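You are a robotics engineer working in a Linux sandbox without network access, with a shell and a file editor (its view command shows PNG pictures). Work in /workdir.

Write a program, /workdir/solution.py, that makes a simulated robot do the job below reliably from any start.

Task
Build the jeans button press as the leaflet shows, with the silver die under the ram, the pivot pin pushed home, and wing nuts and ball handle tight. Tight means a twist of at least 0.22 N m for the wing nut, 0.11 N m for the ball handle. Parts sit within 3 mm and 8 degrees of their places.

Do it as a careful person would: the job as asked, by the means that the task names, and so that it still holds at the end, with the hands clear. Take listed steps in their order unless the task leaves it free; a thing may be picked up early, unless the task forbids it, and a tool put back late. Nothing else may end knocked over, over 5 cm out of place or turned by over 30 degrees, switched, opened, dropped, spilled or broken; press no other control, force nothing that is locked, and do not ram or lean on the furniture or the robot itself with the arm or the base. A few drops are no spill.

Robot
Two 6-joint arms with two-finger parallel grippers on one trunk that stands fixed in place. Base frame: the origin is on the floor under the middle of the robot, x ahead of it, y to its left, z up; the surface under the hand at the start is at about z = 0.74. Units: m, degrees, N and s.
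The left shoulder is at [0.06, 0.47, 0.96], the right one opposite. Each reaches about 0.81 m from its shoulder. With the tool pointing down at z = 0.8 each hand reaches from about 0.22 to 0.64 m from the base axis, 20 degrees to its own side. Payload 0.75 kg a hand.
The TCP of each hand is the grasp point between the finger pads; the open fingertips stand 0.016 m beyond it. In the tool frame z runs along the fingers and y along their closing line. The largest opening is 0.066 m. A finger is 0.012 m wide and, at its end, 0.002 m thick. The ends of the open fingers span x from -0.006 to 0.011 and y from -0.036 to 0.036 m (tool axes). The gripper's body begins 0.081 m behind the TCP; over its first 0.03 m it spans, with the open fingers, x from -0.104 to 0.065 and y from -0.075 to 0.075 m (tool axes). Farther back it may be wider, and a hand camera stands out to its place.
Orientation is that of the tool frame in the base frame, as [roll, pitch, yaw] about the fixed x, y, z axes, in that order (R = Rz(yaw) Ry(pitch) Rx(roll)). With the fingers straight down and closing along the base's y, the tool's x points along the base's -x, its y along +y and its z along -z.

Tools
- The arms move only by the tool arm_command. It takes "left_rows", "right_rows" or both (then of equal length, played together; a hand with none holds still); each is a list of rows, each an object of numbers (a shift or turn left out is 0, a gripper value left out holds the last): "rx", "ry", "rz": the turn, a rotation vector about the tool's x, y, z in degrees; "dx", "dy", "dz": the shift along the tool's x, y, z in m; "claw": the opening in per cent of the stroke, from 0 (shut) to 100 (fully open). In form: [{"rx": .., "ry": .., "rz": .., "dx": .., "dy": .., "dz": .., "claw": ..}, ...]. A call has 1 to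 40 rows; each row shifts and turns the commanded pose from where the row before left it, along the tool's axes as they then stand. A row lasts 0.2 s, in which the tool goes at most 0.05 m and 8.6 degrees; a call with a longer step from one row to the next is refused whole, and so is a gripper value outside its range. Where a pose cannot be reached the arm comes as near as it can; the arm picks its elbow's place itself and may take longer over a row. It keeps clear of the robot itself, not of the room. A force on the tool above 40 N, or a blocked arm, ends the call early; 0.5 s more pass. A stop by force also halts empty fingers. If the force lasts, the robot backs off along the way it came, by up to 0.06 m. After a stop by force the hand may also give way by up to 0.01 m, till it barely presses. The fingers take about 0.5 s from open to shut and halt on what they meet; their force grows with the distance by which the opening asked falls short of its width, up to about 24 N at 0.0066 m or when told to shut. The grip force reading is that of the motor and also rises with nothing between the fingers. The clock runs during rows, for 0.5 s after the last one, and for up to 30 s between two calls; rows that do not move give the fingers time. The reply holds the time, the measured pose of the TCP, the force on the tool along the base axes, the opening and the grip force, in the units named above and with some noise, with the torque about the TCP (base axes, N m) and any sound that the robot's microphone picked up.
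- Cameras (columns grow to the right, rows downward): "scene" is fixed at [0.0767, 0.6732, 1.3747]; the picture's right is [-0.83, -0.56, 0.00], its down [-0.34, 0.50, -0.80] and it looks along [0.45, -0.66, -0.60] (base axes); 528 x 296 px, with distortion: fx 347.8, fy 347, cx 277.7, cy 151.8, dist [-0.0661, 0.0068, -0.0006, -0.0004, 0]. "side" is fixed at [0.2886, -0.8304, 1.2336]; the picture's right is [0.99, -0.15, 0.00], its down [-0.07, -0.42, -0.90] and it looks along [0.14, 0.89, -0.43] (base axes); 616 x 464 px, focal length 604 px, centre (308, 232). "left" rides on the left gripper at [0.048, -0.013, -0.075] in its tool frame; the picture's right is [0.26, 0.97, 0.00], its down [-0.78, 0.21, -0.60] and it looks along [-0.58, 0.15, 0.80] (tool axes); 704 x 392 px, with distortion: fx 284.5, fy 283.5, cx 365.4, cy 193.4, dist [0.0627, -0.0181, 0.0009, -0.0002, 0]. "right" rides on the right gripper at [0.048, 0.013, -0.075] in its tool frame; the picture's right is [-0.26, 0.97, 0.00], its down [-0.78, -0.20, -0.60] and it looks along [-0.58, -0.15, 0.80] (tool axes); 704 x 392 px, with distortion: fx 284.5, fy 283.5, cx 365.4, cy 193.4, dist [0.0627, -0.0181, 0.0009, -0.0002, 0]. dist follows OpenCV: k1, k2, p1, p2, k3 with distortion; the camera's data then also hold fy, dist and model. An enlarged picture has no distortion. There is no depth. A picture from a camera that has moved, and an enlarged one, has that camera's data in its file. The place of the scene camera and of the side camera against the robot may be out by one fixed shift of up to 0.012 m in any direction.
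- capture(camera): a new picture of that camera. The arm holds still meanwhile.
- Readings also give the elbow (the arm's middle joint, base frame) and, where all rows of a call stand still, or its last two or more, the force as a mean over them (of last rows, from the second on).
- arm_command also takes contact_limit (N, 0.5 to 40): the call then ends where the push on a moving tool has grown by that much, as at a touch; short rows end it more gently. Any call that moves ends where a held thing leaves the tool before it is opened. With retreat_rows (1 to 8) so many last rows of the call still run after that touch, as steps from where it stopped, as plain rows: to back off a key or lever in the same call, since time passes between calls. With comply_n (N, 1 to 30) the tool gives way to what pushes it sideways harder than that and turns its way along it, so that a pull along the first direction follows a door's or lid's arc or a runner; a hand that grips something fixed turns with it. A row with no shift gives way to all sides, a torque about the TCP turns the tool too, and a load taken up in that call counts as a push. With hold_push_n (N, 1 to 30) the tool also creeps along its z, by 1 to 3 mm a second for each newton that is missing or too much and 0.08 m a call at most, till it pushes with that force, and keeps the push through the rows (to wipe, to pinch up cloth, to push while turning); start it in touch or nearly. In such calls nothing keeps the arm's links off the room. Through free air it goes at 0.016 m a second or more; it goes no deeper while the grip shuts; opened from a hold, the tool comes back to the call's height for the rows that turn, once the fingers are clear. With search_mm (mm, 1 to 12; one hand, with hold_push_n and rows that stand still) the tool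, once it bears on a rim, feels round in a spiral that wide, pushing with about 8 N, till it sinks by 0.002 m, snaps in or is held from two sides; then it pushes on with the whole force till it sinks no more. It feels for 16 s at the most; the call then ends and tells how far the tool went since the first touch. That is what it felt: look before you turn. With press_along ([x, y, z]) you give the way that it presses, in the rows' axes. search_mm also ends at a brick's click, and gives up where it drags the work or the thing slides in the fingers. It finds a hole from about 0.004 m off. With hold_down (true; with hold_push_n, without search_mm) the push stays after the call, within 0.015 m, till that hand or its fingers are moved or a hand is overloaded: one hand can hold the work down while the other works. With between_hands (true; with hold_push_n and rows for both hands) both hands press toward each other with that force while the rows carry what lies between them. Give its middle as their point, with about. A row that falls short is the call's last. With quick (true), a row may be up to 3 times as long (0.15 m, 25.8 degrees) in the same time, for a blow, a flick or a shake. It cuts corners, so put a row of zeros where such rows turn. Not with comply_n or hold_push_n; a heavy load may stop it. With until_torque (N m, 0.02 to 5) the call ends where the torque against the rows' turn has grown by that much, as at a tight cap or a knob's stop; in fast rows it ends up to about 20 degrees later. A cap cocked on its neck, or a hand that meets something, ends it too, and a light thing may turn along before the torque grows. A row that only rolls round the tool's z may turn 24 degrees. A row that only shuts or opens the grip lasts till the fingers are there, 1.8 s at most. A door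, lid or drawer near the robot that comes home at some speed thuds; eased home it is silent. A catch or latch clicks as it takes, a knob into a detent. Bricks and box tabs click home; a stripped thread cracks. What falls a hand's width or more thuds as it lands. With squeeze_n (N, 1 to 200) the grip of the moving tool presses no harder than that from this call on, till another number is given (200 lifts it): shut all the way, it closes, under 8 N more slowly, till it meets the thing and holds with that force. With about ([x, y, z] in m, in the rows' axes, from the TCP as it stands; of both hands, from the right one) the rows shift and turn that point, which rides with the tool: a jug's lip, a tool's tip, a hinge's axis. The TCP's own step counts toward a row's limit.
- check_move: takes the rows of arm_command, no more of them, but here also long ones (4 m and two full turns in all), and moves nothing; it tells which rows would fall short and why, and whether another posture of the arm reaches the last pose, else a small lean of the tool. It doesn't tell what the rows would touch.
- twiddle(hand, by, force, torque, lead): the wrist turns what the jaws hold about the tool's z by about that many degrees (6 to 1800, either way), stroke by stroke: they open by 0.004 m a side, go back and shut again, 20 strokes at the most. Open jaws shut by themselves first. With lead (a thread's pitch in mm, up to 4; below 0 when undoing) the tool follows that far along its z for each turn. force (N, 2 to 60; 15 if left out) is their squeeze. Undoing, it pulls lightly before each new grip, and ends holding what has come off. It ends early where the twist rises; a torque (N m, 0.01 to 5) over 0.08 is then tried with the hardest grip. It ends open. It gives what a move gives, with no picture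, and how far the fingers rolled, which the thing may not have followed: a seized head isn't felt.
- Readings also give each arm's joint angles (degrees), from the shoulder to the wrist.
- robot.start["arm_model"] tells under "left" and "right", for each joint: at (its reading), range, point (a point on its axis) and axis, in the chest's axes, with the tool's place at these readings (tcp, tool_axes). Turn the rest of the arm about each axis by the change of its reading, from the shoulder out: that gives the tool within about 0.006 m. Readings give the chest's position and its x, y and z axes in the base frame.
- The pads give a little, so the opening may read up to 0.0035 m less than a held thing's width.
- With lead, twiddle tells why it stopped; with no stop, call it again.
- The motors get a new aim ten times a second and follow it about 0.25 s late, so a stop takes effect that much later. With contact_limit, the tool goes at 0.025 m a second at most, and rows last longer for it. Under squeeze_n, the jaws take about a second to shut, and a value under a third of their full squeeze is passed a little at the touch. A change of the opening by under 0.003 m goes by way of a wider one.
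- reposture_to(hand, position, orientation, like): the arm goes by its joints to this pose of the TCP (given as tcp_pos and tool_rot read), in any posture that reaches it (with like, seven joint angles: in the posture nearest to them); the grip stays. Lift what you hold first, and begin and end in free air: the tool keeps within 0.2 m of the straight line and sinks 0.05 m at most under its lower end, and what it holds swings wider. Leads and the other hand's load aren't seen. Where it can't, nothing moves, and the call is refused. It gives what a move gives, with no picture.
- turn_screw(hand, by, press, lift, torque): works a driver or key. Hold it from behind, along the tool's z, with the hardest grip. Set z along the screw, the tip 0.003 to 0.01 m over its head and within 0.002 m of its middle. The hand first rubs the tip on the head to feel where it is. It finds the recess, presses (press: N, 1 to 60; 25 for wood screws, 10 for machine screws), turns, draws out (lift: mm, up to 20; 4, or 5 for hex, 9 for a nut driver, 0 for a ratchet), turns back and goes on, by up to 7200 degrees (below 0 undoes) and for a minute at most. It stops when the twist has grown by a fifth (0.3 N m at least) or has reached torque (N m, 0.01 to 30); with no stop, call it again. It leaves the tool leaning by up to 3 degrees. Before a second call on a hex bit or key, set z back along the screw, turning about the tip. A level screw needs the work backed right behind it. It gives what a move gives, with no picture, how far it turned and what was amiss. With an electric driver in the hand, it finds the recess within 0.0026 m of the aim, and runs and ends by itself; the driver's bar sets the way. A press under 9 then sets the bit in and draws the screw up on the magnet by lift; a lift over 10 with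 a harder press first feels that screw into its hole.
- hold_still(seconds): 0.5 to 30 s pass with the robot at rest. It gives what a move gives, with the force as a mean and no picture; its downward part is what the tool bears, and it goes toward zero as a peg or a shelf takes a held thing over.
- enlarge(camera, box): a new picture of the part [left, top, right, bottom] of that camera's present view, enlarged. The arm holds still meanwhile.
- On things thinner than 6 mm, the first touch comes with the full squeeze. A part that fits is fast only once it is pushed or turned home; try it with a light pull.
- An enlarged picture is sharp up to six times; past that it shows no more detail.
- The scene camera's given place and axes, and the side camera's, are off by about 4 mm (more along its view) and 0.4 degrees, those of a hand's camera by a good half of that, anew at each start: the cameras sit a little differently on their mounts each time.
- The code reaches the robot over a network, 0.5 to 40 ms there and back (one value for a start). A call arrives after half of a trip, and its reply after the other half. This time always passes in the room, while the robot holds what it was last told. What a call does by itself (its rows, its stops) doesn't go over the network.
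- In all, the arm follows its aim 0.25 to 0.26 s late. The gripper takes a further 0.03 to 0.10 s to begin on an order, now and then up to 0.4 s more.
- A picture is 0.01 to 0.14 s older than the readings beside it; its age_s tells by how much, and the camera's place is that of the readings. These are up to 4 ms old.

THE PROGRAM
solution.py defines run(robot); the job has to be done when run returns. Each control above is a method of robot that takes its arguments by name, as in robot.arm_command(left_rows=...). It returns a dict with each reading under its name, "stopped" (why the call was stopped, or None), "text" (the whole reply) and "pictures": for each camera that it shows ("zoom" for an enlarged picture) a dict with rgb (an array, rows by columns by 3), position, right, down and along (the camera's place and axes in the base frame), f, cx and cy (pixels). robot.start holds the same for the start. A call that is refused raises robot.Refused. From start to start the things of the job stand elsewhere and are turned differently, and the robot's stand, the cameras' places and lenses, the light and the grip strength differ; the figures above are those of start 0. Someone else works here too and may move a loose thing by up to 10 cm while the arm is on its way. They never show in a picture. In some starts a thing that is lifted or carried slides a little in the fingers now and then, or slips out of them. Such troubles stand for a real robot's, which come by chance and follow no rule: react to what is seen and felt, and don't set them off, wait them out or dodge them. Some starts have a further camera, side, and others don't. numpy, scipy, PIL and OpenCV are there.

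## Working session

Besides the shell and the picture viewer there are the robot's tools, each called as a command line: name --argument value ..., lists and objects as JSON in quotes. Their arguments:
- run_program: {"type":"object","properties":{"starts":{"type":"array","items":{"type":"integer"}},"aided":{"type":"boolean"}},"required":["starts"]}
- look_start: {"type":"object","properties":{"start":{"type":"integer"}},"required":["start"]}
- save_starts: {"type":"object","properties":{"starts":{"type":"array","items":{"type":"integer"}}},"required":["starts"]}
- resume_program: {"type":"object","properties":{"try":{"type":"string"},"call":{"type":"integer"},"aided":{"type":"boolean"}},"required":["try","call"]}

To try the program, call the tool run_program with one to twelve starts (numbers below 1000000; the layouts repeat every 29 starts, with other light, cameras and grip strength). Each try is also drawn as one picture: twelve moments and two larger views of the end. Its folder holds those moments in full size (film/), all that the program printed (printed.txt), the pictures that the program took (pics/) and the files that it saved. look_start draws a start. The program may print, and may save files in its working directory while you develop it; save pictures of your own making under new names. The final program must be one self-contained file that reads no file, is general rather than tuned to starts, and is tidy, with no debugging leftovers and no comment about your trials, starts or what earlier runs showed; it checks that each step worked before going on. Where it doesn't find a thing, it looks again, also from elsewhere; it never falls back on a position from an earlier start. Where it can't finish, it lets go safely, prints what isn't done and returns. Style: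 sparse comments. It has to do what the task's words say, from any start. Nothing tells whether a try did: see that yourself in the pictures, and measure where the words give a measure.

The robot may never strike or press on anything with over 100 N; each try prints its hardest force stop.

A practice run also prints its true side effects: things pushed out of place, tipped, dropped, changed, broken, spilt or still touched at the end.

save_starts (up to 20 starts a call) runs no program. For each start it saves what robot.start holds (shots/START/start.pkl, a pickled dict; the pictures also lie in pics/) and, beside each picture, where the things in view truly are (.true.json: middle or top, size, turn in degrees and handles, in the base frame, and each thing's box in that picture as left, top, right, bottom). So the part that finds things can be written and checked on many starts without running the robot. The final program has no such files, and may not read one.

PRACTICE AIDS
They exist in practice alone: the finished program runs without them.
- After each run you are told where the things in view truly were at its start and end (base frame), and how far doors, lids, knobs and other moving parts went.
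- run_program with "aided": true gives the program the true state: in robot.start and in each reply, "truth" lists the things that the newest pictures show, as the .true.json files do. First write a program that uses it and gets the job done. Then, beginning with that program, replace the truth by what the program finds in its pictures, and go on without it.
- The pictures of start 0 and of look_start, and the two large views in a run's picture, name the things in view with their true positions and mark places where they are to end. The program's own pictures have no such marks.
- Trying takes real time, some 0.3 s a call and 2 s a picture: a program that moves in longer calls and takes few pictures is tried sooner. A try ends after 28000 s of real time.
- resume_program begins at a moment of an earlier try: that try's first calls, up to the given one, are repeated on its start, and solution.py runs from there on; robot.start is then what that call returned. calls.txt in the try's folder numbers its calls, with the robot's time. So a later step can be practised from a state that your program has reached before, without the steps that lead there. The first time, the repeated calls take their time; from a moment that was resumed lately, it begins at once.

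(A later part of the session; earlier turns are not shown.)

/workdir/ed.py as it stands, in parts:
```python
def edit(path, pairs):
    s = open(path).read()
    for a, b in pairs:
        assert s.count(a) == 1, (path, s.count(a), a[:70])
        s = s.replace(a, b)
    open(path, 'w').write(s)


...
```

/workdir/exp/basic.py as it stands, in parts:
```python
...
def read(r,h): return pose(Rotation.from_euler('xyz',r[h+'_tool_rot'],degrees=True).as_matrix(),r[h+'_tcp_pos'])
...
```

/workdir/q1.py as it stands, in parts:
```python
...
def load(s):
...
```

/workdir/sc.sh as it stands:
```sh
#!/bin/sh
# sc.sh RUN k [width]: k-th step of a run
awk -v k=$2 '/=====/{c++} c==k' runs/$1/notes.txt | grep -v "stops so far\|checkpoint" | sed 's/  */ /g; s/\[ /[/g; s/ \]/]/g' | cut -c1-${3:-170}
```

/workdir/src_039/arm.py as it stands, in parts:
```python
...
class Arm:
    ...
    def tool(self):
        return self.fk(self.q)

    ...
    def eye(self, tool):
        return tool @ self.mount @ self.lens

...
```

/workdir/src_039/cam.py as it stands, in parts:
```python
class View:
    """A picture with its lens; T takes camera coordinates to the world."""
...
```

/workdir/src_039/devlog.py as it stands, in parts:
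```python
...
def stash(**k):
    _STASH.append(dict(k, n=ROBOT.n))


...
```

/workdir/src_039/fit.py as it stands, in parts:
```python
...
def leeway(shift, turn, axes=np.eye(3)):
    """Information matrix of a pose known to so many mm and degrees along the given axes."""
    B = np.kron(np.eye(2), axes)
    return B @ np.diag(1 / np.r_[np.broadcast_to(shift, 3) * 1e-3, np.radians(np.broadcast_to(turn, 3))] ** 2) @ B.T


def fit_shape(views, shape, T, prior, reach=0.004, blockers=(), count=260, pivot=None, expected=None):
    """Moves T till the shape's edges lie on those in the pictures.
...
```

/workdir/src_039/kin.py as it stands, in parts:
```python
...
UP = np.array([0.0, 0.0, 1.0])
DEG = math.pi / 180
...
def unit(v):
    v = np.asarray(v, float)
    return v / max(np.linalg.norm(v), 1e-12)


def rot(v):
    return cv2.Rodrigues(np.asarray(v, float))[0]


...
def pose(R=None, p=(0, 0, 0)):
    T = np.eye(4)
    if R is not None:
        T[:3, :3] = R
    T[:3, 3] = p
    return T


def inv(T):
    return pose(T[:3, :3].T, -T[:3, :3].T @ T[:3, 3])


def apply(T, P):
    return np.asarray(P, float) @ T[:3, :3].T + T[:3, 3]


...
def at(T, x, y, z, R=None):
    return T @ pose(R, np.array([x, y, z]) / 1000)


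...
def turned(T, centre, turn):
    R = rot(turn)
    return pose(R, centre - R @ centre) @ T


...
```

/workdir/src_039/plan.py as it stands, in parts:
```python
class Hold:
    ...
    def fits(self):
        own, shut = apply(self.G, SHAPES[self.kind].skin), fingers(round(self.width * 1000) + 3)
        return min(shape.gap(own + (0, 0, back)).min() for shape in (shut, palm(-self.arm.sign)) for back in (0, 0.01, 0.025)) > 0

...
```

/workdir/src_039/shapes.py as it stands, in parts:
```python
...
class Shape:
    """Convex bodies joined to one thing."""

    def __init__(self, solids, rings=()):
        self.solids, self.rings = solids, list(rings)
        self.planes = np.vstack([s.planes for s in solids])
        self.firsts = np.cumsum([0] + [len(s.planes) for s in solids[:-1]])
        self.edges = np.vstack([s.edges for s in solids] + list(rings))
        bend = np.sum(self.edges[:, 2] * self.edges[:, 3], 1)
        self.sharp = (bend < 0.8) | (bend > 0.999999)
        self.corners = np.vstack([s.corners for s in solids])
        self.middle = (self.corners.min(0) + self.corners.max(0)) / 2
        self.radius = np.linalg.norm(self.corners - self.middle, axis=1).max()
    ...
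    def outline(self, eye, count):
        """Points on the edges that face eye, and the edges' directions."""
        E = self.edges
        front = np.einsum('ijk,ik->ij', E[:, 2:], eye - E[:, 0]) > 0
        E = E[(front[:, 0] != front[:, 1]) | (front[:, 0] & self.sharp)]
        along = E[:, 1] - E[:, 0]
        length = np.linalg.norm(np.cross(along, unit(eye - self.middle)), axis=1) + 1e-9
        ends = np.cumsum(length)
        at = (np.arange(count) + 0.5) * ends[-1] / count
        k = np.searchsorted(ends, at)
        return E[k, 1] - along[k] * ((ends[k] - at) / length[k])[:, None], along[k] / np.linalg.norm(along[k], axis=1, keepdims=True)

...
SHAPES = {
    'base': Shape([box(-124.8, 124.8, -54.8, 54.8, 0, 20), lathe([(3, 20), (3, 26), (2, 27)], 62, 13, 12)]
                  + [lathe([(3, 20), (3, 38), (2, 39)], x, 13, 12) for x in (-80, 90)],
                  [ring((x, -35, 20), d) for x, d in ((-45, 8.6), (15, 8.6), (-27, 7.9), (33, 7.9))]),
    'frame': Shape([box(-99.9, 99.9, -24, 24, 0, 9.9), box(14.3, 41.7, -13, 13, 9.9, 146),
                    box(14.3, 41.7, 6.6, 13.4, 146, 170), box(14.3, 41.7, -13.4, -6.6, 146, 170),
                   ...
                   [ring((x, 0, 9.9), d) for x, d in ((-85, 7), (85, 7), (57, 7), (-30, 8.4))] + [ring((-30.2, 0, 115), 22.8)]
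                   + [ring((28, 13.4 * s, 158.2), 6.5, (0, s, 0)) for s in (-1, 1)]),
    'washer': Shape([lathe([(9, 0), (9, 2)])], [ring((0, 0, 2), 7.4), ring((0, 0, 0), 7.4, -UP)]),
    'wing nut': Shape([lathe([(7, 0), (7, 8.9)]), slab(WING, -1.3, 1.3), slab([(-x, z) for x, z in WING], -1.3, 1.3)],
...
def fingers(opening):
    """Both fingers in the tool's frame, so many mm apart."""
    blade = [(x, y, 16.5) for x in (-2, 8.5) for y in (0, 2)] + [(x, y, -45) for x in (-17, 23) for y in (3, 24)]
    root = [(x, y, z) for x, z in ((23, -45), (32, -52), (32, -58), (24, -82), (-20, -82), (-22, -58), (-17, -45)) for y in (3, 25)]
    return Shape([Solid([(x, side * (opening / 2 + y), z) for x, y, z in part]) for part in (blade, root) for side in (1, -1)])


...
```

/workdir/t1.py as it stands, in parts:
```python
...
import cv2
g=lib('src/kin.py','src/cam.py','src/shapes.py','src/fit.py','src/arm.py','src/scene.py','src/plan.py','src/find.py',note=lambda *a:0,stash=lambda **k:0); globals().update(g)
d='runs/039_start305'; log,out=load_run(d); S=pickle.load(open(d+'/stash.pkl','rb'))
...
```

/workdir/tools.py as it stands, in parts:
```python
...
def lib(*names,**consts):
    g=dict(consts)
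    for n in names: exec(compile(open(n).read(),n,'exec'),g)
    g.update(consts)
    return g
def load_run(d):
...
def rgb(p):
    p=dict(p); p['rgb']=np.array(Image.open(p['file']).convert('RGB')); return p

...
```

```bash
cd /workdir && export OMP_NUM_THREADS=1 && cp -r src src_040pre && python - <<'E'
from ed import *
edit('src/shapes.py',[
('''    """Convex bodies joined to one thing."""

    def __init__(self, solids, rings=()):
        self.solids, self.rings = solids, list(rings)''','''    """Convex bodies joined to one thing; lengthwise is how much its long edges count against the short ones."""

    def __init__(self, solids, rings=(), lengthwise=1.0):
        self.solids, self.rings, self.lengthwise = solids, list(rings), lengthwise'''),
('''axis=1) + 1e-9
        ends''','''axis=1) + 1e-9
        length[np.linalg.norm(along, axis=1) > 0.03] *= self.lengthwise
        ends'''),
("(0, s, 0)) for s in (-1, 1)]),\n    'pin'","(0, s, 0)) for s in (-1, 1)], 0.25),\n    'pin'"),
])
E
cat > t2.py <<'E'
from tools import *
g=lib('src/kin.py','src/cam.py','src/shapes.py','src/fit.py','src/arm.py','src/scene.py',note=lambda *a:0,stash=lambda **k:0); globals().update(g)
L=SHAPES['lever']; centre=np.array([.01,0,.012])
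for d in sorted(glob.glob('runs/039_start*')):
    S=[s for s in pickle.load(open(d+'/stash.pkl','rb')) if s.get('kind')=='lever']
    if not S: continue
    log,out=load_run(d); notes=open(d+'/notes.txt').read().split('\n'); st=pickle.load(open(d+'/state_survey.pkl','rb'))
    TR={n:r.get('truth') for n,name,kw,r in log if r.get('pictures')}
    for s in S:
        if not any(l.startswith('[%d]   gauge lever'%s['n']) for l in notes): continue
        o=[o for o in out if o['n']==s['n']][0]; v=View(rgb(o['pic'])); v.T=s['views'][0][0]
        a=st['arms'][o['cam']=='right']; tool=v.T@inv(pose(rot(a['errors'][6:9]),a['errors'][9:12])@a['lens']); v.blockers=[(fingers(12),tool,.0005)]
        due,axes=s['T0'],tool[:3,:3]; prior=leeway((1,.3,.7),(1,1.5,1),axes); row=[]
        if s['n']==1164: due=turned(due,apply(due,centre),axes[:,1]*-6.8*DEG)
        for lw in (1,.25,.12):
            L.lengthwise=lw; fits=[]
            for pivot in (0,-8,8):
                T,sh,n=fit_shape([v],L,turned(due,apply(due,centre),axes[:,1]*pivot*DEG),prior,.003,[],pivot=centre)
                fits.append((sh-.008*abs(pivot)**.8,sh,T))
            _,sh,T=max(fits,key=lambda f:f[0])
            row.append('%5.1f %4.1f %.2f/%.2f'%(np.degrees(np.arcsin(T[2,0])),(apply(T,centre)-apply(due,centre))@due[:3,0]*1e3,sh,sorted(f[1] for f in fits)[-2]))
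        t=[t for t in TR[s['n']] if t['name']=='press lever']
        print(d[-3:],s['n'],' | '.join(row),'roll %.0f'%np.degrees(np.arcsin(T[2,1])),'true',t and t[0]['tilt'])
E
python t2.py
```

```text
290 862   2.1  0.2 0.91/0.89 |   2.1  0.2 0.91/0.89 |   2.1  0.2 0.90/0.88 roll -0 true 0
290 885  -0.4 -0.7 0.72/0.36 |  -0.1 -0.8 0.60/0.37 |   0.0 -0.8 0.59/0.36 roll -7 true 6
290 887  -1.3  0.7 0.49/0.47 |  -1.4  0.7 0.45/0.38 |  -1.4  0.6 0.47/0.36 roll 0 true 4
291 79  -1.1 -0.1 0.95/0.92 |  -1.0 -0.1 0.94/0.92 |  -0.9 -0.1 0.93/0.89 roll 18 true 18
291 81  -1.2 -0.3 0.94/0.92 |  -1.1 -0.2 0.94/0.90 |  -1.0 -0.2 0.95/0.89 roll 1 true 1
291 1143  -0.7 -0.4 0.95/0.94 |  -0.7 -0.4 0.94/0.93 |  -0.4 -0.3 0.94/0.93 roll -0 true 0
291 1145  -2.7 -0.1 0.89/0.86 |  -2.7 -0.1 0.91/0.86 |  -2.6 -0.1 0.89/0.84 roll 0 true 2
295 1162   0.6  0.4 0.87/0.87 |  -1.2 -0.2 0.88/0.88 |  -1.3 -0.2 0.88/0.88 roll -1 true 1
295 1164  -1.3 -0.2 0.91/0.86 |  -1.2 -0.2 0.89/0.87 |  -1.2 -0.2 0.86/0.86 roll 1 true 1
297 1139   0.2 -1.4 0.75/0.32 |   0.2 -1.4 0.72/0.35 |   0.2 -1.3 0.70/0.38 roll 1 true 1
297 1142   0.3  0.0 0.83/0.36 |   0.3  0.1 0.81/0.33 |   0.3  0.1 0.80/0.31 roll 1 true 0
298 1231   0.3 -1.0 0.87/0.31 |   0.5 -0.4 0.65/0.24 |   0.5 -0.2 0.60/0.19 roll 1 true 0
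298 1233   0.0 -0.0 0.86/0.26 |  -0.1  0.0 0.88/0.25 |  -0.1  0.0 0.91/0.24 roll 0 true 0
300 898  -1.8 -0.1 0.91/0.91 |  -1.2 -0.0 0.89/0.87 |  -1.2  0.0 0.93/0.90 roll 1 true 1
300 900   0.3  0.1 0.87/0.87 |  -1.0 -0.0 0.88/0.88 |   6.7 -0.0 0.90/0.84 roll -1 true 1
303 1192   2.2  0.5 0.88/0.88 |   2.3  0.4 0.85/0.85 |   2.3  0.4 0.86/0.86 roll -3 true 1
303 1194  -0.2  0.3 0.92/0.88 |  -0.1  0.2 0.92/0.87 |  -0.1  0.2 0.90/0.86 roll -3 true 3
305 990   0.9  0.0 0.93/0.83 |   0.9  0.0 0.89/0.77 |   0.9 -0.0 0.93/0.78 roll 0 true 0
305 992   0.3  0.0 0.91/0.83 |   0.2  0.0 0.87/0.80 |   0.2  0.0 0.97/0.81 roll -0 true 1
306 982   0.4  0.4 0.90/0.85 |   0.5  0.3 0.91/0.87 |   0.5  0.3 0.89/0.84 roll 1 true 0
306 984   0.9  0.3 0.85/0.84 |   0.8  0.3 0.84/0.84 |   0.7  0.2 0.82/0.82 roll -2 true 1
306 1056   3.7  0.8 0.50/0.29 |   3.7  0.3 0.48/0.27 |   3.7  0.0 0.46/0.24 roll 24 true 25
306 1058   2.2 -0.0 0.59/0.27 |   2.2 -0.1 0.64/0.33 |   2.2 -0.1 0.65/0.38 roll 1 true 1
306 1126   1.0 -0.0 0.88/0.82 |   0.8 -0.1 0.75/0.75 |   1.1 -0.1 0.78/0.71 roll -56 true 57
306 1128  -1.0  0.1 0.95/0.85 |  -1.0  0.0 0.90/0.78 |  -1.0 -0.0 0.85/0.74 roll -0 true 2
309 1101   0.1  0.1 0.90/0.59 |   0.1  0.0 0.90/0.36 |   0.5  0.1 0.86/0.20 roll 7 true 7
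309 1103  -3.7 -0.2 0.88/0.59 |  -3.5 -0.1 0.83/0.60 |  -3.4 -0.1 0.82/0.58 roll -0 true 4
```

```bash
cd /workdir && export OMP_NUM_THREADS=1 && sed -i 's/for s in (-1, 1)\], 0.25),/for s in (-1, 1)], 0.3),/' src/shapes.py && cat > t3.py <<'E'
from tools import *
g=lib('src/kin.py','src/cam.py','src/shapes.py','src/fit.py','src/arm.py','src/scene.py',note=lambda *a:0,stash=lambda **k:0); globals().update(g)
L=SHAPES['lever']
for d in sorted(glob.glob(sys.argv[1])):
    if not os.path.exists(d+'/state_10.pkl'): continue
    st=pickle.load(open(d+'/state_10.pkl','rb'))
    S=[s for s in pickle.load(open(d+'/stash.pkl','rb')) if s.get('kind') in ('frame','lever') and len(s.get('views',[]))==2 and s['n']>st['n']]
    if not st['parts'][13]['built']: continue
    log,out=load_run(d)
    for s in S[:int(sys.argv[2])]:
        F=s['T'] if s['kind']=='frame' else s['T0']@inv(at(np.eye(4),-40.2,0,148.2))
        views=[]
        for T,n in s['views']:
            o=[o for o in out if o['n']==n][0]; v=View(rgb(o['pic'])); v.T=T
            a=st['arms'][o['cam']=='right']; tool=v.T@inv(pose(rot(a['errors'][6:9]),a['errors'][9:12])@a['lens']); v.blockers=[(fingers(round(o['state'][o['cam']+'_gripper_width']*1000)),tool,.0005)]; views.append(v)
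        P=at(F,-40.2,0,148.2); hole=apply(P,(.068,0,.01)); ray=unit(hole-views[0].T[:3,3])@P[:3,:3]; row=[]
        blockers=[(SHAPES['frame'],F,-.0002),(SHAPES['ram'],at(F,-30.2,0,62),-.0002)]
        for lw in (1,.3,.12):
            L.lengthwise=lw; fits=[]
            prior=leeway((2.5,4,1.2),(1,1,1.5),P[:3,:3])
            for yaw,along in itertools.product((0,-1.5,1.5),(0,-3,3,-6,6)):
                start=turned(at(P,along,0,0),hole,UP*yaw*DEG)
                fits.append(fit_shape(views,L,start,prior,.003,blockers,400,(.068,0,.01),P))
            T,sh,n=max(fits,key=lambda f:f[1]); off=(apply(inv(P)@T,(.068,0,.01))-(.068,0,.01))*1e3
            row.append('%5.1f %4.1f %.2f'%(off[0],off[2],sh))
        print(d[-3:],s['n'],s['kind'],np.round(ray,1),'%.2f'%np.linalg.norm(hole-views[0].T[:3,3]),' | '.join(row))
E
python t3.py 'runs/039_start309' 9; python t3.py 'runs/039_start29[078]' 3;  python t3.py 'runs/039_start30[035]' 3
```

```text
309 1141 frame [-0.3  0.8 -0.4] 0.15  -5.7 -0.3 0.67 |   1.9  1.9 0.63 |   1.8  1.4 0.62
309 1156 frame [-0.5  0.6 -0.6] 0.16  -7.3 -1.4 0.83 |  -7.2 -1.3 0.74 |  -7.2 -1.3 0.72
309 1160 frame [-0.4  0.4 -0.8] 0.26  -6.7 -1.0 0.86 |  -6.6 -0.9 0.81 |  -6.6 -0.8 0.77
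309 1165 frame [ 0.4  0.6 -0.7] 0.27  -6.0 -1.3 0.86 |  -6.1 -1.2 0.77 |  -6.1 -1.1 0.69
309 1170 frame [ 0.7  0.  -0.7] 0.25  -6.3 -0.4 0.88 |  -5.9 -0.9 0.84 |  -5.8 -1.0 0.83
309 1238 frame [-1.  -0.1 -0.2] 0.14  -2.7  0.3 0.69 |  -1.8  0.4 0.69 |  -1.9  0.4 0.70
309 1243 frame [-0.4  0.4 -0.8] 0.26  -7.8 -1.0 0.86 |  -7.8 -1.0 0.81 |  -7.7 -0.8 0.78
309 1248 frame [ 0.4  0.6 -0.7] 0.27  -7.3 -1.0 0.86 |  -7.3 -1.0 0.75 |  -7.3 -1.0 0.68
309 1253 frame [ 0.7 -0.  -0.7] 0.25  -7.4 -0.5 0.86 |  -7.2 -0.7 0.84 |  -7.1 -0.9 0.82
290 954 frame [-0.5 -0.1 -0.8] 0.13   1.3  1.1 0.81 |   1.4  1.2 0.80 |   1.4  1.3 0.78
290 960 frame [-0.   0.1 -1. ] 0.14   0.4  0.1 0.82 |   0.4 -0.1 0.78 |   0.5 -0.5 0.75
290 972 frame [-0.   0.1 -1. ] 0.15   0.1 -0.6 0.86 |   0.1 -0.6 0.86 |   0.1 -0.5 0.86
297 1177 frame [-0.4  0.8 -0.5] 0.14  -1.4 -0.7 0.74 |  -1.2 -0.5 0.72 |  -1.2 -0.4 0.71
297 1194 frame [-0.5  0.5 -0.7] 0.15  -1.0 -2.0 0.79 |  -1.0 -2.1 0.73 |  -0.2 -0.9 0.70
297 1200 frame [ 0.6  0.3 -0.8] 0.15  -0.0 -0.3 0.88 |   0.0 -0.3 0.88 |   0.2 -0.5 0.87
298 1271 frame [-0.2  0.8 -0.5] 0.15   0.1  0.4 0.73 |  -0.4  0.1 0.68 |   0.1  0.1 0.68
298 1294 frame [-0.3  0.6 -0.7] 0.15  -0.2 -1.6 0.80 |  -0.1 -1.5 0.77 |  -0.1 -1.3 0.76
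298 1298 frame [-0.2  0.5 -0.8] 0.26  -0.1 -1.5 0.90 |  -0.1 -1.3 0.86 |   0.0 -1.1 0.81
300 935 frame [-0.4  0.8 -0.5] 0.14  -1.7 -0.6 0.70 |  -1.7 -0.6 0.64 |  -1.8 -0.6 0.63
300 950 frame [-0.5  0.5 -0.7] 0.15  -1.6 -2.1 0.77 |  -1.1 -1.4 0.72 |  -0.8 -0.9 0.69
300 955 frame [-0.2  0.1 -1. ] 0.15  -0.4  0.5 0.82 |  -0.4  0.3 0.78 |  -0.4  0.2 0.75
303 1247 frame [-0.4 -0.1 -0.9] 0.13  -0.3 -0.7 0.77 |  -0.4 -1.1 0.76 |  -0.4 -1.0 0.78
303 1252 frame [-0.4  0.3 -0.9] 0.15  -0.8 -1.0 0.81 |  -0.7 -0.9 0.77 |  -0.7 -0.9 0.75
303 1266 frame [-0.4  0.2 -0.9] 0.15  -1.1 -1.6 0.77 |  -0.9 -1.2 0.75 |  -0.8 -1.0 0.75
305 1032 frame [-0.5  0.8 -0.4] 0.14  -1.2 -1.0 0.69 |  -0.4 -0.5 0.71 |  -0.3 -0.4 0.71
305 1045 frame [-0.7  0.5 -0.5] 0.15  -0.5 -0.4 0.72 |   0.2  0.2 0.69 |   0.5  0.4 0.69
305 1051 frame [ 0.6  0.3 -0.8] 0.15  -0.0 -0.9 0.92 |  -0.0 -0.9 0.91 |  -0.0 -0.9 0.89
```

```bash
cd /workdir && for s in 290 291 293 295 297 298 300 302 303 305 306 309; do echo "$s $(./sc.sh 039_start$s 1 200 | grep "plan\|aim \[" | sed 's/\[[0-9]*\] //; s/aim \[[^]]*\] \[[^]]*\]/A/; s/plan frame//; s/((2[28], 0, 129), //' | head -7 | tr '\n' ';' | cut -c1-220)"; done; cat mock.py | head -120; cat src/cam.py | sed -n 1,60p
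```

```text
290  right (1, 0, 0)) 20 1 1.7 True;A 0.993 280 1;
291  right (1, 0, 0)) 30 1 1.27 True;A 0.972 79 1;A 0.976 71 1;
293  right (0, 1, 0)) 70 -1 5.58 True;A 0 0 1;A 0 0 1;A 0 0 1;A 0 0 1;A 0 0 1;A 0 0 1;
295  right (1, 0, 0)) 20 -1 1.06 True;A 0.969 120 1;A 0.964 110 1;A 0.968 116 1;
297  right (0, 1, 0)) 40 -1 3.17 True;A 0.947 152 1;
298  right (1, 0, 0)) -10 1 6.62 False; right (1, 0, 0)) 50 1 2.26 True;A 0.954 115 1;A 0.947 111 1;A 0.956 111 1;A 0.954 112 1;
300  right (0, 1, 0)) -50 -1 13.6 False; right (1, 0, 0)) -50 1 6.19 False; right (1, 0, 0)) 50 1 1.84 True;A 0.925 112 1;
302  right (1, 0, 0)) -10 -1 8.55 False; right (0, 1, 0)) 70 -1 5.4 True;A 0 0 1;A 0 0 1;A 0 0 1;A 0 0 1;A 0 0 1;
303  right (1, 0, 0)) 30 1 4.48 False; right (1, 0, 0)) 10 1 0.899 True;A 0.982 204 1;
305  right (0, 1, 0)) 10 1 8.18 False; left (1, 0, 0)) 30 1 1.12 True;A 0.988 113 1;
306  right (1, 0, 0)) 10 1 1.38 True;A 0.987 212 1;
309  right (1, 0, 0)) -30 -1 5.82 False; right (1, 0, 0)) 40 1 1.92 True;A 0.946 119 1;
"""flow + planning check without physics or pictures: python mock.py starts"""
from tools import *
import time, traceback
np.set_printoptions(precision=1,suppress=True,legacy='1.25')
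g={}
for n in 'kin cam shapes fit arm scene plan find job devlog'.split(): exec(compile(open(f'src/{n}.py').read(),f'src/{n}.py','exec'),g)
globals().update({k:v for k,v in g.items() if not k.startswith('__')})
FAIL=eval(os.environ.get('FAIL','{}'))   # name -> set of call counts that fail
COUNT={}
def failing(name):
    COUNT[name]=COUNT.get(name,0)+1
    return COUNT[name] in FAIL.get(name,()) or RATE and RNG.random()<RATE.get(name,0)
RATE=eval(os.environ.get('RATE','{}')); RNG=np.random.default_rng(int(os.environ.get('SEED',0)))
class Refused(Exception): pass
class Mock:
    Refused=Refused
    def __init__(s,start): s.start=start; s.clock=0; s.expect=0; s.torque=0; s.pics=0; s.short=0.02
    def bind(s,b):
        s.b=b; s.st={a.side:dict(a=a,q=a.q.copy(),cmd=a.aim.copy(),w=a.width) for a in b.arms}
    def goto(s,st,T):
        a=st['a']; aim=a.chain.solve(T,st['q'])[0]; low,high=a.band(st['q'])-a.learnt
        st['q']=np.clip(st['q'],aim-high,aim-low); st['cmd']=T
    def reply(s,stopped=None):
        r=dict(stopped=stopped,text='',pictures={},clock=s.clock)
        for side,st in s.st.items():
            a=st['a']; T=a.chain.fk(st['q'])
            r[side+'_tcp_pos']=T[:3,3]; r[side+'_tool_rot']=Rotation.from_matrix(T[:3,:3]).as_euler('xyz',degrees=True)
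            r[side+'_joint angles']=np.insert(np.degrees(st['q'])*[-a.sign,1,1,-a.sign,1,-a.sign],2,0)
            r[side+'_gripper_width']=st['w']; r[side+'_ft_torque']=-T[:3,2]*s.torque
        return r
    def arm_command(s,left_rows=None,right_rows=None,**kw):
        st=s.st['left' if left_rows else 'right']; rows=left_rows or right_rows
        assert 1<=len(rows)<=40
        for k,r in enumerate(rows):
            if s.torque and kw.get('until_torque') and k>len(rows)/3: return s.reply('torque')
            d=[r.get(k,0) for k in ('dx','dy','dz')]; v=np.radians([r.get(k,0) for k in ('rx','ry','rz')]); m=3 if kw.get('quick') else 1
            assert np.linalg.norm(d)<=0.05*m and np.linalg.norm(v)<=8.6*DEG*m,(r,kw)
            s.goto(st,st['cmd']@pose(rot(v),d))
            if 'claw' in r:
                assert 0<=r['claw']<=100
                st['w']=r['claw']/100*STROKE
                if r['claw']==0: st['w']=s.expect
                if abs(st['w']-0.039)<1e-6: st['w']=0.0464; s.short=0
        s.clock+=0.2*len(rows)+0.5
        if len(rows)>1 and failing('halt'): return s.reply('force')
        if len(rows)>1 and st['a'].held and failing('slip'): st['w']=s.expect=0; return s.reply('the held thing left the tool')
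        return s.reply()
    def reposture_to(s,hand,position,orientation,like):
        s.goto(s.st[hand],pose(Rotation.from_euler('xyz',orientation,degrees=True).as_matrix(),position)); s.clock+=0.7
        return s.reply()
    def hold_still(s,seconds):
        s.clock+=seconds; return s.reply()
    def capture(s,camera,box=None):
        st=s.st[camera]; a=st['a']; T=nudge(a.chain.fk(st['q'])@a.lens,a.bias); p=dict(s.start['pictures'][camera]); s.pics+=1
        p.update(position=T[:3,3],right=T[:3,0],down=T[:3,1],along=T[:3,2])
        return dict(text='',pictures={camera:p,'zoom':p})
    enlarge=capture
def fake_fit(views,shape,T,*a,**k):
    return T,0.8,200
g['fit_shape']=fake_fit
def fake_pin(view,P,blockers):
    T=at(P,0,0,M.short*1000); M.short=min(M.short,0.004); return T,0.8
g['fit_pin']=fake_pin
def hook(cls,name,before):
    f=getattr(cls,name)
    def h(self,*a,**k): before(self,*a,**k); return f(self,*a,**k)
    setattr(cls,name,h)
hook(Handler,'pick',lambda b,part,stance: setattr(M,'expect',0 if failing('miss') else stance.hold.width))
hook(Builder,'grip',lambda b,orbit: (setattr(M,'expect',0.032),setattr(M,'torque',0.35*(b.scene.parts[12].turns>6.5))))
hook(Builder,'push_home',lambda b,p: setattr(M,'expect',0))
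hook(Fork,'wings',lambda f,w: (setattr(M,'torque',0.45*(NUT.turns>5.5)),setattr(M,'expect',0.014)))
hook(Builder,'screw_nut',lambda b,nut: globals().__setitem__('NUT',nut))
hook(Builder,'mount',lambda b,p: (setattr(M,'torque',0),g['note']('=====',p.kind,'clock',M.clock,'pics',M.pics,'cpu',time.process_time())))
_thr=Handler.threaded
Handler.threaded=lambda b,arm,part: (_thr(b,arm,part),not failing('thread'))[1]
g['checkpoint']=lambda *a: None; Logged.save=lambda s: None
def seek(b,wanted,views=()):
    for p in b.scene.parts:
        if p.doubtful:
            for arm in b.viewers(p.centre,2): pass
            p.doubtful=False; p.T=HOME[p] if p.T[2,3]>0.76 else p.T
Lookout.seek=seek; Lookout.survey=lambda b: None
for s in map(int,sys.argv[1:]):
    path=next(p for p in (f'runs/038_start{s}/state_survey.pkl',f'tmp/survey_{s}.pkl',f'runs/034_start{s}/state_survey.pkl') if os.path.exists(p))
    S=pickle.load(open(path,'rb')); M=Mock(S['start']); R=g['ROBOT']=Logged(M); g['_LOG'].clear(); t=time.time()
    b=Builder(R)
    for a,d in zip(b.arms,S['arms']):
        a.__dict__.update(d); a.adopt(np.r_[a.errors,0,0][:17]); a.q=b.parking(a); a.aim=a.chain.fk(a.q); a.parked=True; a.learnt*=0
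    for p,d in zip([b.scene.board,b.scene.holders,b.scene.base]+b.scene.parts,S['parts']): p.T=d['T']
    HOME={p:p.T for p in b.scene.parts}
    M.bind(b)
    with contextlib.redirect_stdout(None): left=b.build()
    open(f'tmp/mock_{s}.txt','w').write('\n'.join(g['_LOG']))
    print('START',s,'left',left,'calls',R.n,'pics',M.pics,'clock',round(M.clock),'cpu',round(time.time()-t))
    seen={}
    for l in g['_LOG']:
        if 'SETBACK' in l: k=l.split('SETBACK')[1].strip(); seen[k]=seen.get(k,0)+1
    for k,n in seen.items(): print('   ',n,'x',k[:60],k[-330:] if 'Traceback' in k else '')


class View:
    """A picture with its lens; T takes camera coordinates to the world."""

    def __init__(self, pic):
        self.rgb = np.asarray(pic['rgb'])
        self.h, self.w = self.rgb.shape[:2]
        self.f = np.array([pic['f'], pic.get('fy', pic['f'])], float)
        self.c = np.array([pic['cx'], pic['cy']], float) - 0.5
        self.dist = np.array(pic.get('dist', [0] * 5), float)
        u, _, vt = np.linalg.svd(np.column_stack([pic['right'], pic['down'], pic['along']]))
        self.told = pose(u @ vt, pic['position'])
        self.T = self.told.copy()
        self.blockers, self.grey = [], np.full(3, 110.0)

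    def colours(self, px, sigma):
        """The picture's colours at these places, blurred by so many pixels."""
        flat = px.reshape(-1, 2)
        low = np.clip(flat.min(0, initial=self.w) - 4 * sigma - 2, 0, (self.w - 2, self.h - 2)).astype(int)
        high = np.maximum(flat.max(0, initial=0) + 4 * sigma + 3, low + 2).astype(int)
        return sample(blur(self.rgb[low[1]:high[1], low[0]:high[0]], sigma), px - low)

    def _warp(self, n):
        k1, k2, p1, p2, k3 = self.dist
        x, y = n[..., 0], n[..., 1]
        r = np.minimum(x * x + y * y, 2.6)
        g = 1 + r * (k1 + r * (k2 + r * k3))
        return np.stack([x * g + 2 * p1 * x * y + p2 * (r + 2 * x * x),
                         y * g + p1 * (r + 2 * y * y) + 2 * p2 * x * y], -1)

    def pixels(self, C):
        n = C[..., :2] / np.maximum(C[..., 2:], 1e-4)
        return (self._warp(n) if self.dist.any() else n) * self.f + self.c

    def project(self, P):
        return self.pixels((np.asarray(P, float) - self.T[:3, 3]) @ self.T[:3, :3])

    def normalised(self, px):
        d = (np.asarray(px, float) - self.c) / self.f
        n = d
        for _ in range(8 if self.dist.any() else 0):
            n = n + d - self._warp(n)
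        return np.concatenate([n, np.ones_like(n[..., :1])], -1)

    def on_level(self, px, z):
        d = self.normalised(px) @ self.T[:3, :3].T
        return self.T[:3, 3] + d * ((z - self.T[2, 3]) / np.minimum(d[..., 2:], -1e-6))

    def inside(self, px, margin=0):
        return ((px[..., 0] >= margin) & (px[..., 0] <= self.w - 1 - margin)
                & (px[..., 1] >= margin) & (px[..., 1] <= self.h - 1 - margin))


def blur(img, sigma):
    return cv2.GaussianBlur(img.astype(np.float32), (0, 0), sigma)


def sample(img, px):
    px = np.asarray(px, np.float32)
```

```bash
cd /workdir && cat > t4.py <<'E'
import re,glob
for d in sorted(glob.glob('runs/039_start*')):
    L=open(d+'/notes.txt').read().split('\n'); row=[]; halt=''; first=False
    for i,l in enumerate(L):
        if '===== wing' in l or '===== silver' in l:
            if row: print(d[-3:],' '.join(row[:14]))
            row=[]
        if '>>' in l: halt='H' if 'torque grew' in l else 'P' if 'left the tool' in l else ''
        m=re.search(r'stroke (\d+) (near)? ?(STIFF)? ?from .* twist (\S+)',l)
        if m:
            nxt=[]
            for k in L[i+1:i+14]:
                if ' stroke ' in k: break
                nxt.append(k)
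            nxt='\n'.join(nxt); z=re.findall(r'TRUE wing nut \[\s*(\S+)\s+\S+\s+(\S+)\]',nxt); t=re.search(r'lag (\S+) turns (\S+)',nxt); h=re.search(r'watch: off \[.* (\S+?) *\]',nxt)
            if t and (float(t[2])>4.2 or halt=='H' or float(m[4])>.2):
                zz=z[-1][1] if len(z)==1 else [a for x,a in z if float(x)>0][0] if z else '?'
                row.append('%.1f:%s%s/%d/z%d/h%s'%(float(t[2]),halt,m[4].replace('0.','.'),float(t[1]),float(zz) if zz!='?' else 0,h and h[1]))
            halt=''
E
python t4.py | cut -c1-330
```

```text
290 4.5:.05/-6/z23/h2.2 4.9:.09/-1/z22/h1.8 5.5:P.05/-13/z22/h0.8 5.8:H.02/-3/z21/h0.5
290 4.6:.08/-7/z23/h1.7 5.0:.11/-3/z23/h2. 5.6:.17/-4/z22/h1.3 6.0:.12/-8/z22/h0.9 6.5:.20/-5/z21/h0.1 6.6:H.02/-10/z0/h0.5
291 4.5:-.06/10/z0/h2. 4.8:.08/0/z0/h1.6 5.2:.03/2/z0/h1.1 5.8:.02/39/z0/h0.1
291 5.0:.18/-6/z0/h2.2 5.5:.14/-3/z0/h1.3 5.9:.12/-7/z0/h1.9 6.5:.18/0/z0/h-0.2
295 4.4:.05/8/z24/h3.5 4.9:.02/23/z24/h3. 5.4:.05/74/z23/h2.6 5.7:.01/22/z23/h2.7 6.2:-.03/-65/z23/h2.4 6.7:P-.01/-15/z0/h2.9
295 4.6:.12/-4/z0/h2. 5.0:.21/-7/z0/h1.5 5.6:.09/-3/z0/h1. 6.0:.06/-7/z0/h0.6 6.5:.08/4/z0/h0.1
297 4.4:.01/-7/z0/h2.9 5.4:.09/-9/z0/h2.1 5.8:.10/-3/z0/h1.2 6.3:.02/-10/z0/h0.9 6.7:.08/-6/z0/h0.2 7.2:P.03/-8/z0/h-0.2 7.7:.06/-10/z0/h-0.8 8.0:H-.00/-7/z0/h-1.3
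297 4.6:.04/-9/z0/h2. 5.0:.06/0/z0/h2. 5.6:.06/37/z0/h1.1 6.1:.06/59/z0/h0.9 6.3:.11/-6/z0/h0.1 6.7:.09/0/z0/h0.5 6.8:H.12/-9/z0/h0.6
298 4.4:.04/-7/z23/h1.9 4.8:.04/0/z22/h1.5 5.4:.05/-9/z22/h0.7 5.8:.06/-1/z21/h0.4 5.8:H.00/-13/z21/h1.9 5.8:H.07/-2/z0/h1.6
298 4.4:.09/-5/z0/h2.2 4.8:.14/-8/z0/h1.5 5.4:.01/40/z0/h1.5 5.4:.10/-5/z0/h1. 6.0:.13/-2/z0/h0.6 6.4:.06/-11/z0/h-0.2 6.6:H.12/-7/z0/h0.2
300 4.4:.07/-11/z0/h2.8 4.8:.06/0/z0/h2.1 5.4:.09/-3/z0/h1.9 5.8:.08/-1/z0/h1. 5.9:H.07/-5/z0/h2.3 5.9:H.09/-2/z0/h2.3 5.9:H.17/-5/z0/h2.4 5.9:H.06/-2/z0/h2.4 5.9:H.08/-3/z0/h2.4 5.9:H.20/-1/z0/h2.4
300 4.6:.11/-2/z0/h1.1 5.0:.09/-5/z0/h1.2 5.6:.10/-8/z0/h0.7 6.0:.02/2/z22/h0.5 6.6:.04/-5/z21/h-0.1 6.7:H.10/-3/z0/h0.6
303 4.5:.04/9/z0/h2.5 5.1:.01/14/z0/h2.1 5.5:.01/-74/z0/h2.1 5.9:.06/16/z0/h1.6 6.2:P.08/0/z0/h0.8 6.4:P.04/10/z0/h0.8 6.8:.00/-33/z0/h0.7
303 4.7:.09/-4/z0/h0.8 5.1:.16/-12/z0/h0.4 5.6:.12/-4/z0/h0.5 6.2:P.12/19/z0/h0.6
305 4.7:P.06/-5/z23/h1.8 5.1:P.04/-5/z22/h1. 5.6:.10/-4/z22/h0.7 5.9:H.02/-1/z0/h0.3
306 4.3:.08/3/z0/h2.3 5.3:.01/10/z0/h0.9 5.8:H.04/-3/z0/h0.2
306 4.6:.10/-6/z23/h2.2 5.0:.16/-10/z23/h1.6 5.6:.10/-7/z22/h1.1 6.0:.09/-7/z22/h0.5 6.5:.13/6/z21/h0.1
309 4.4:.02/1/z23/h2.3 4.9:.03/4/z22/h1.9 5.4:.06/6/z22/h1.2 5.5:.09/-9/z22/h1.5 5.8:H-.01/-2/z21/h0.6
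309 4.6:.03/-3/z0/h2.5 5.1:.03/66/z0/h2.1 5.2:.06/65/z0/h1.6 5.4:.10/-5/z0/h2. 5.8:.08/-10/z0/h1.5 6.3:.04/25/z0/h1.1 6.8:.02/37/z0/h0.5 7.1:P-.03/-80/z0/h0.6
```

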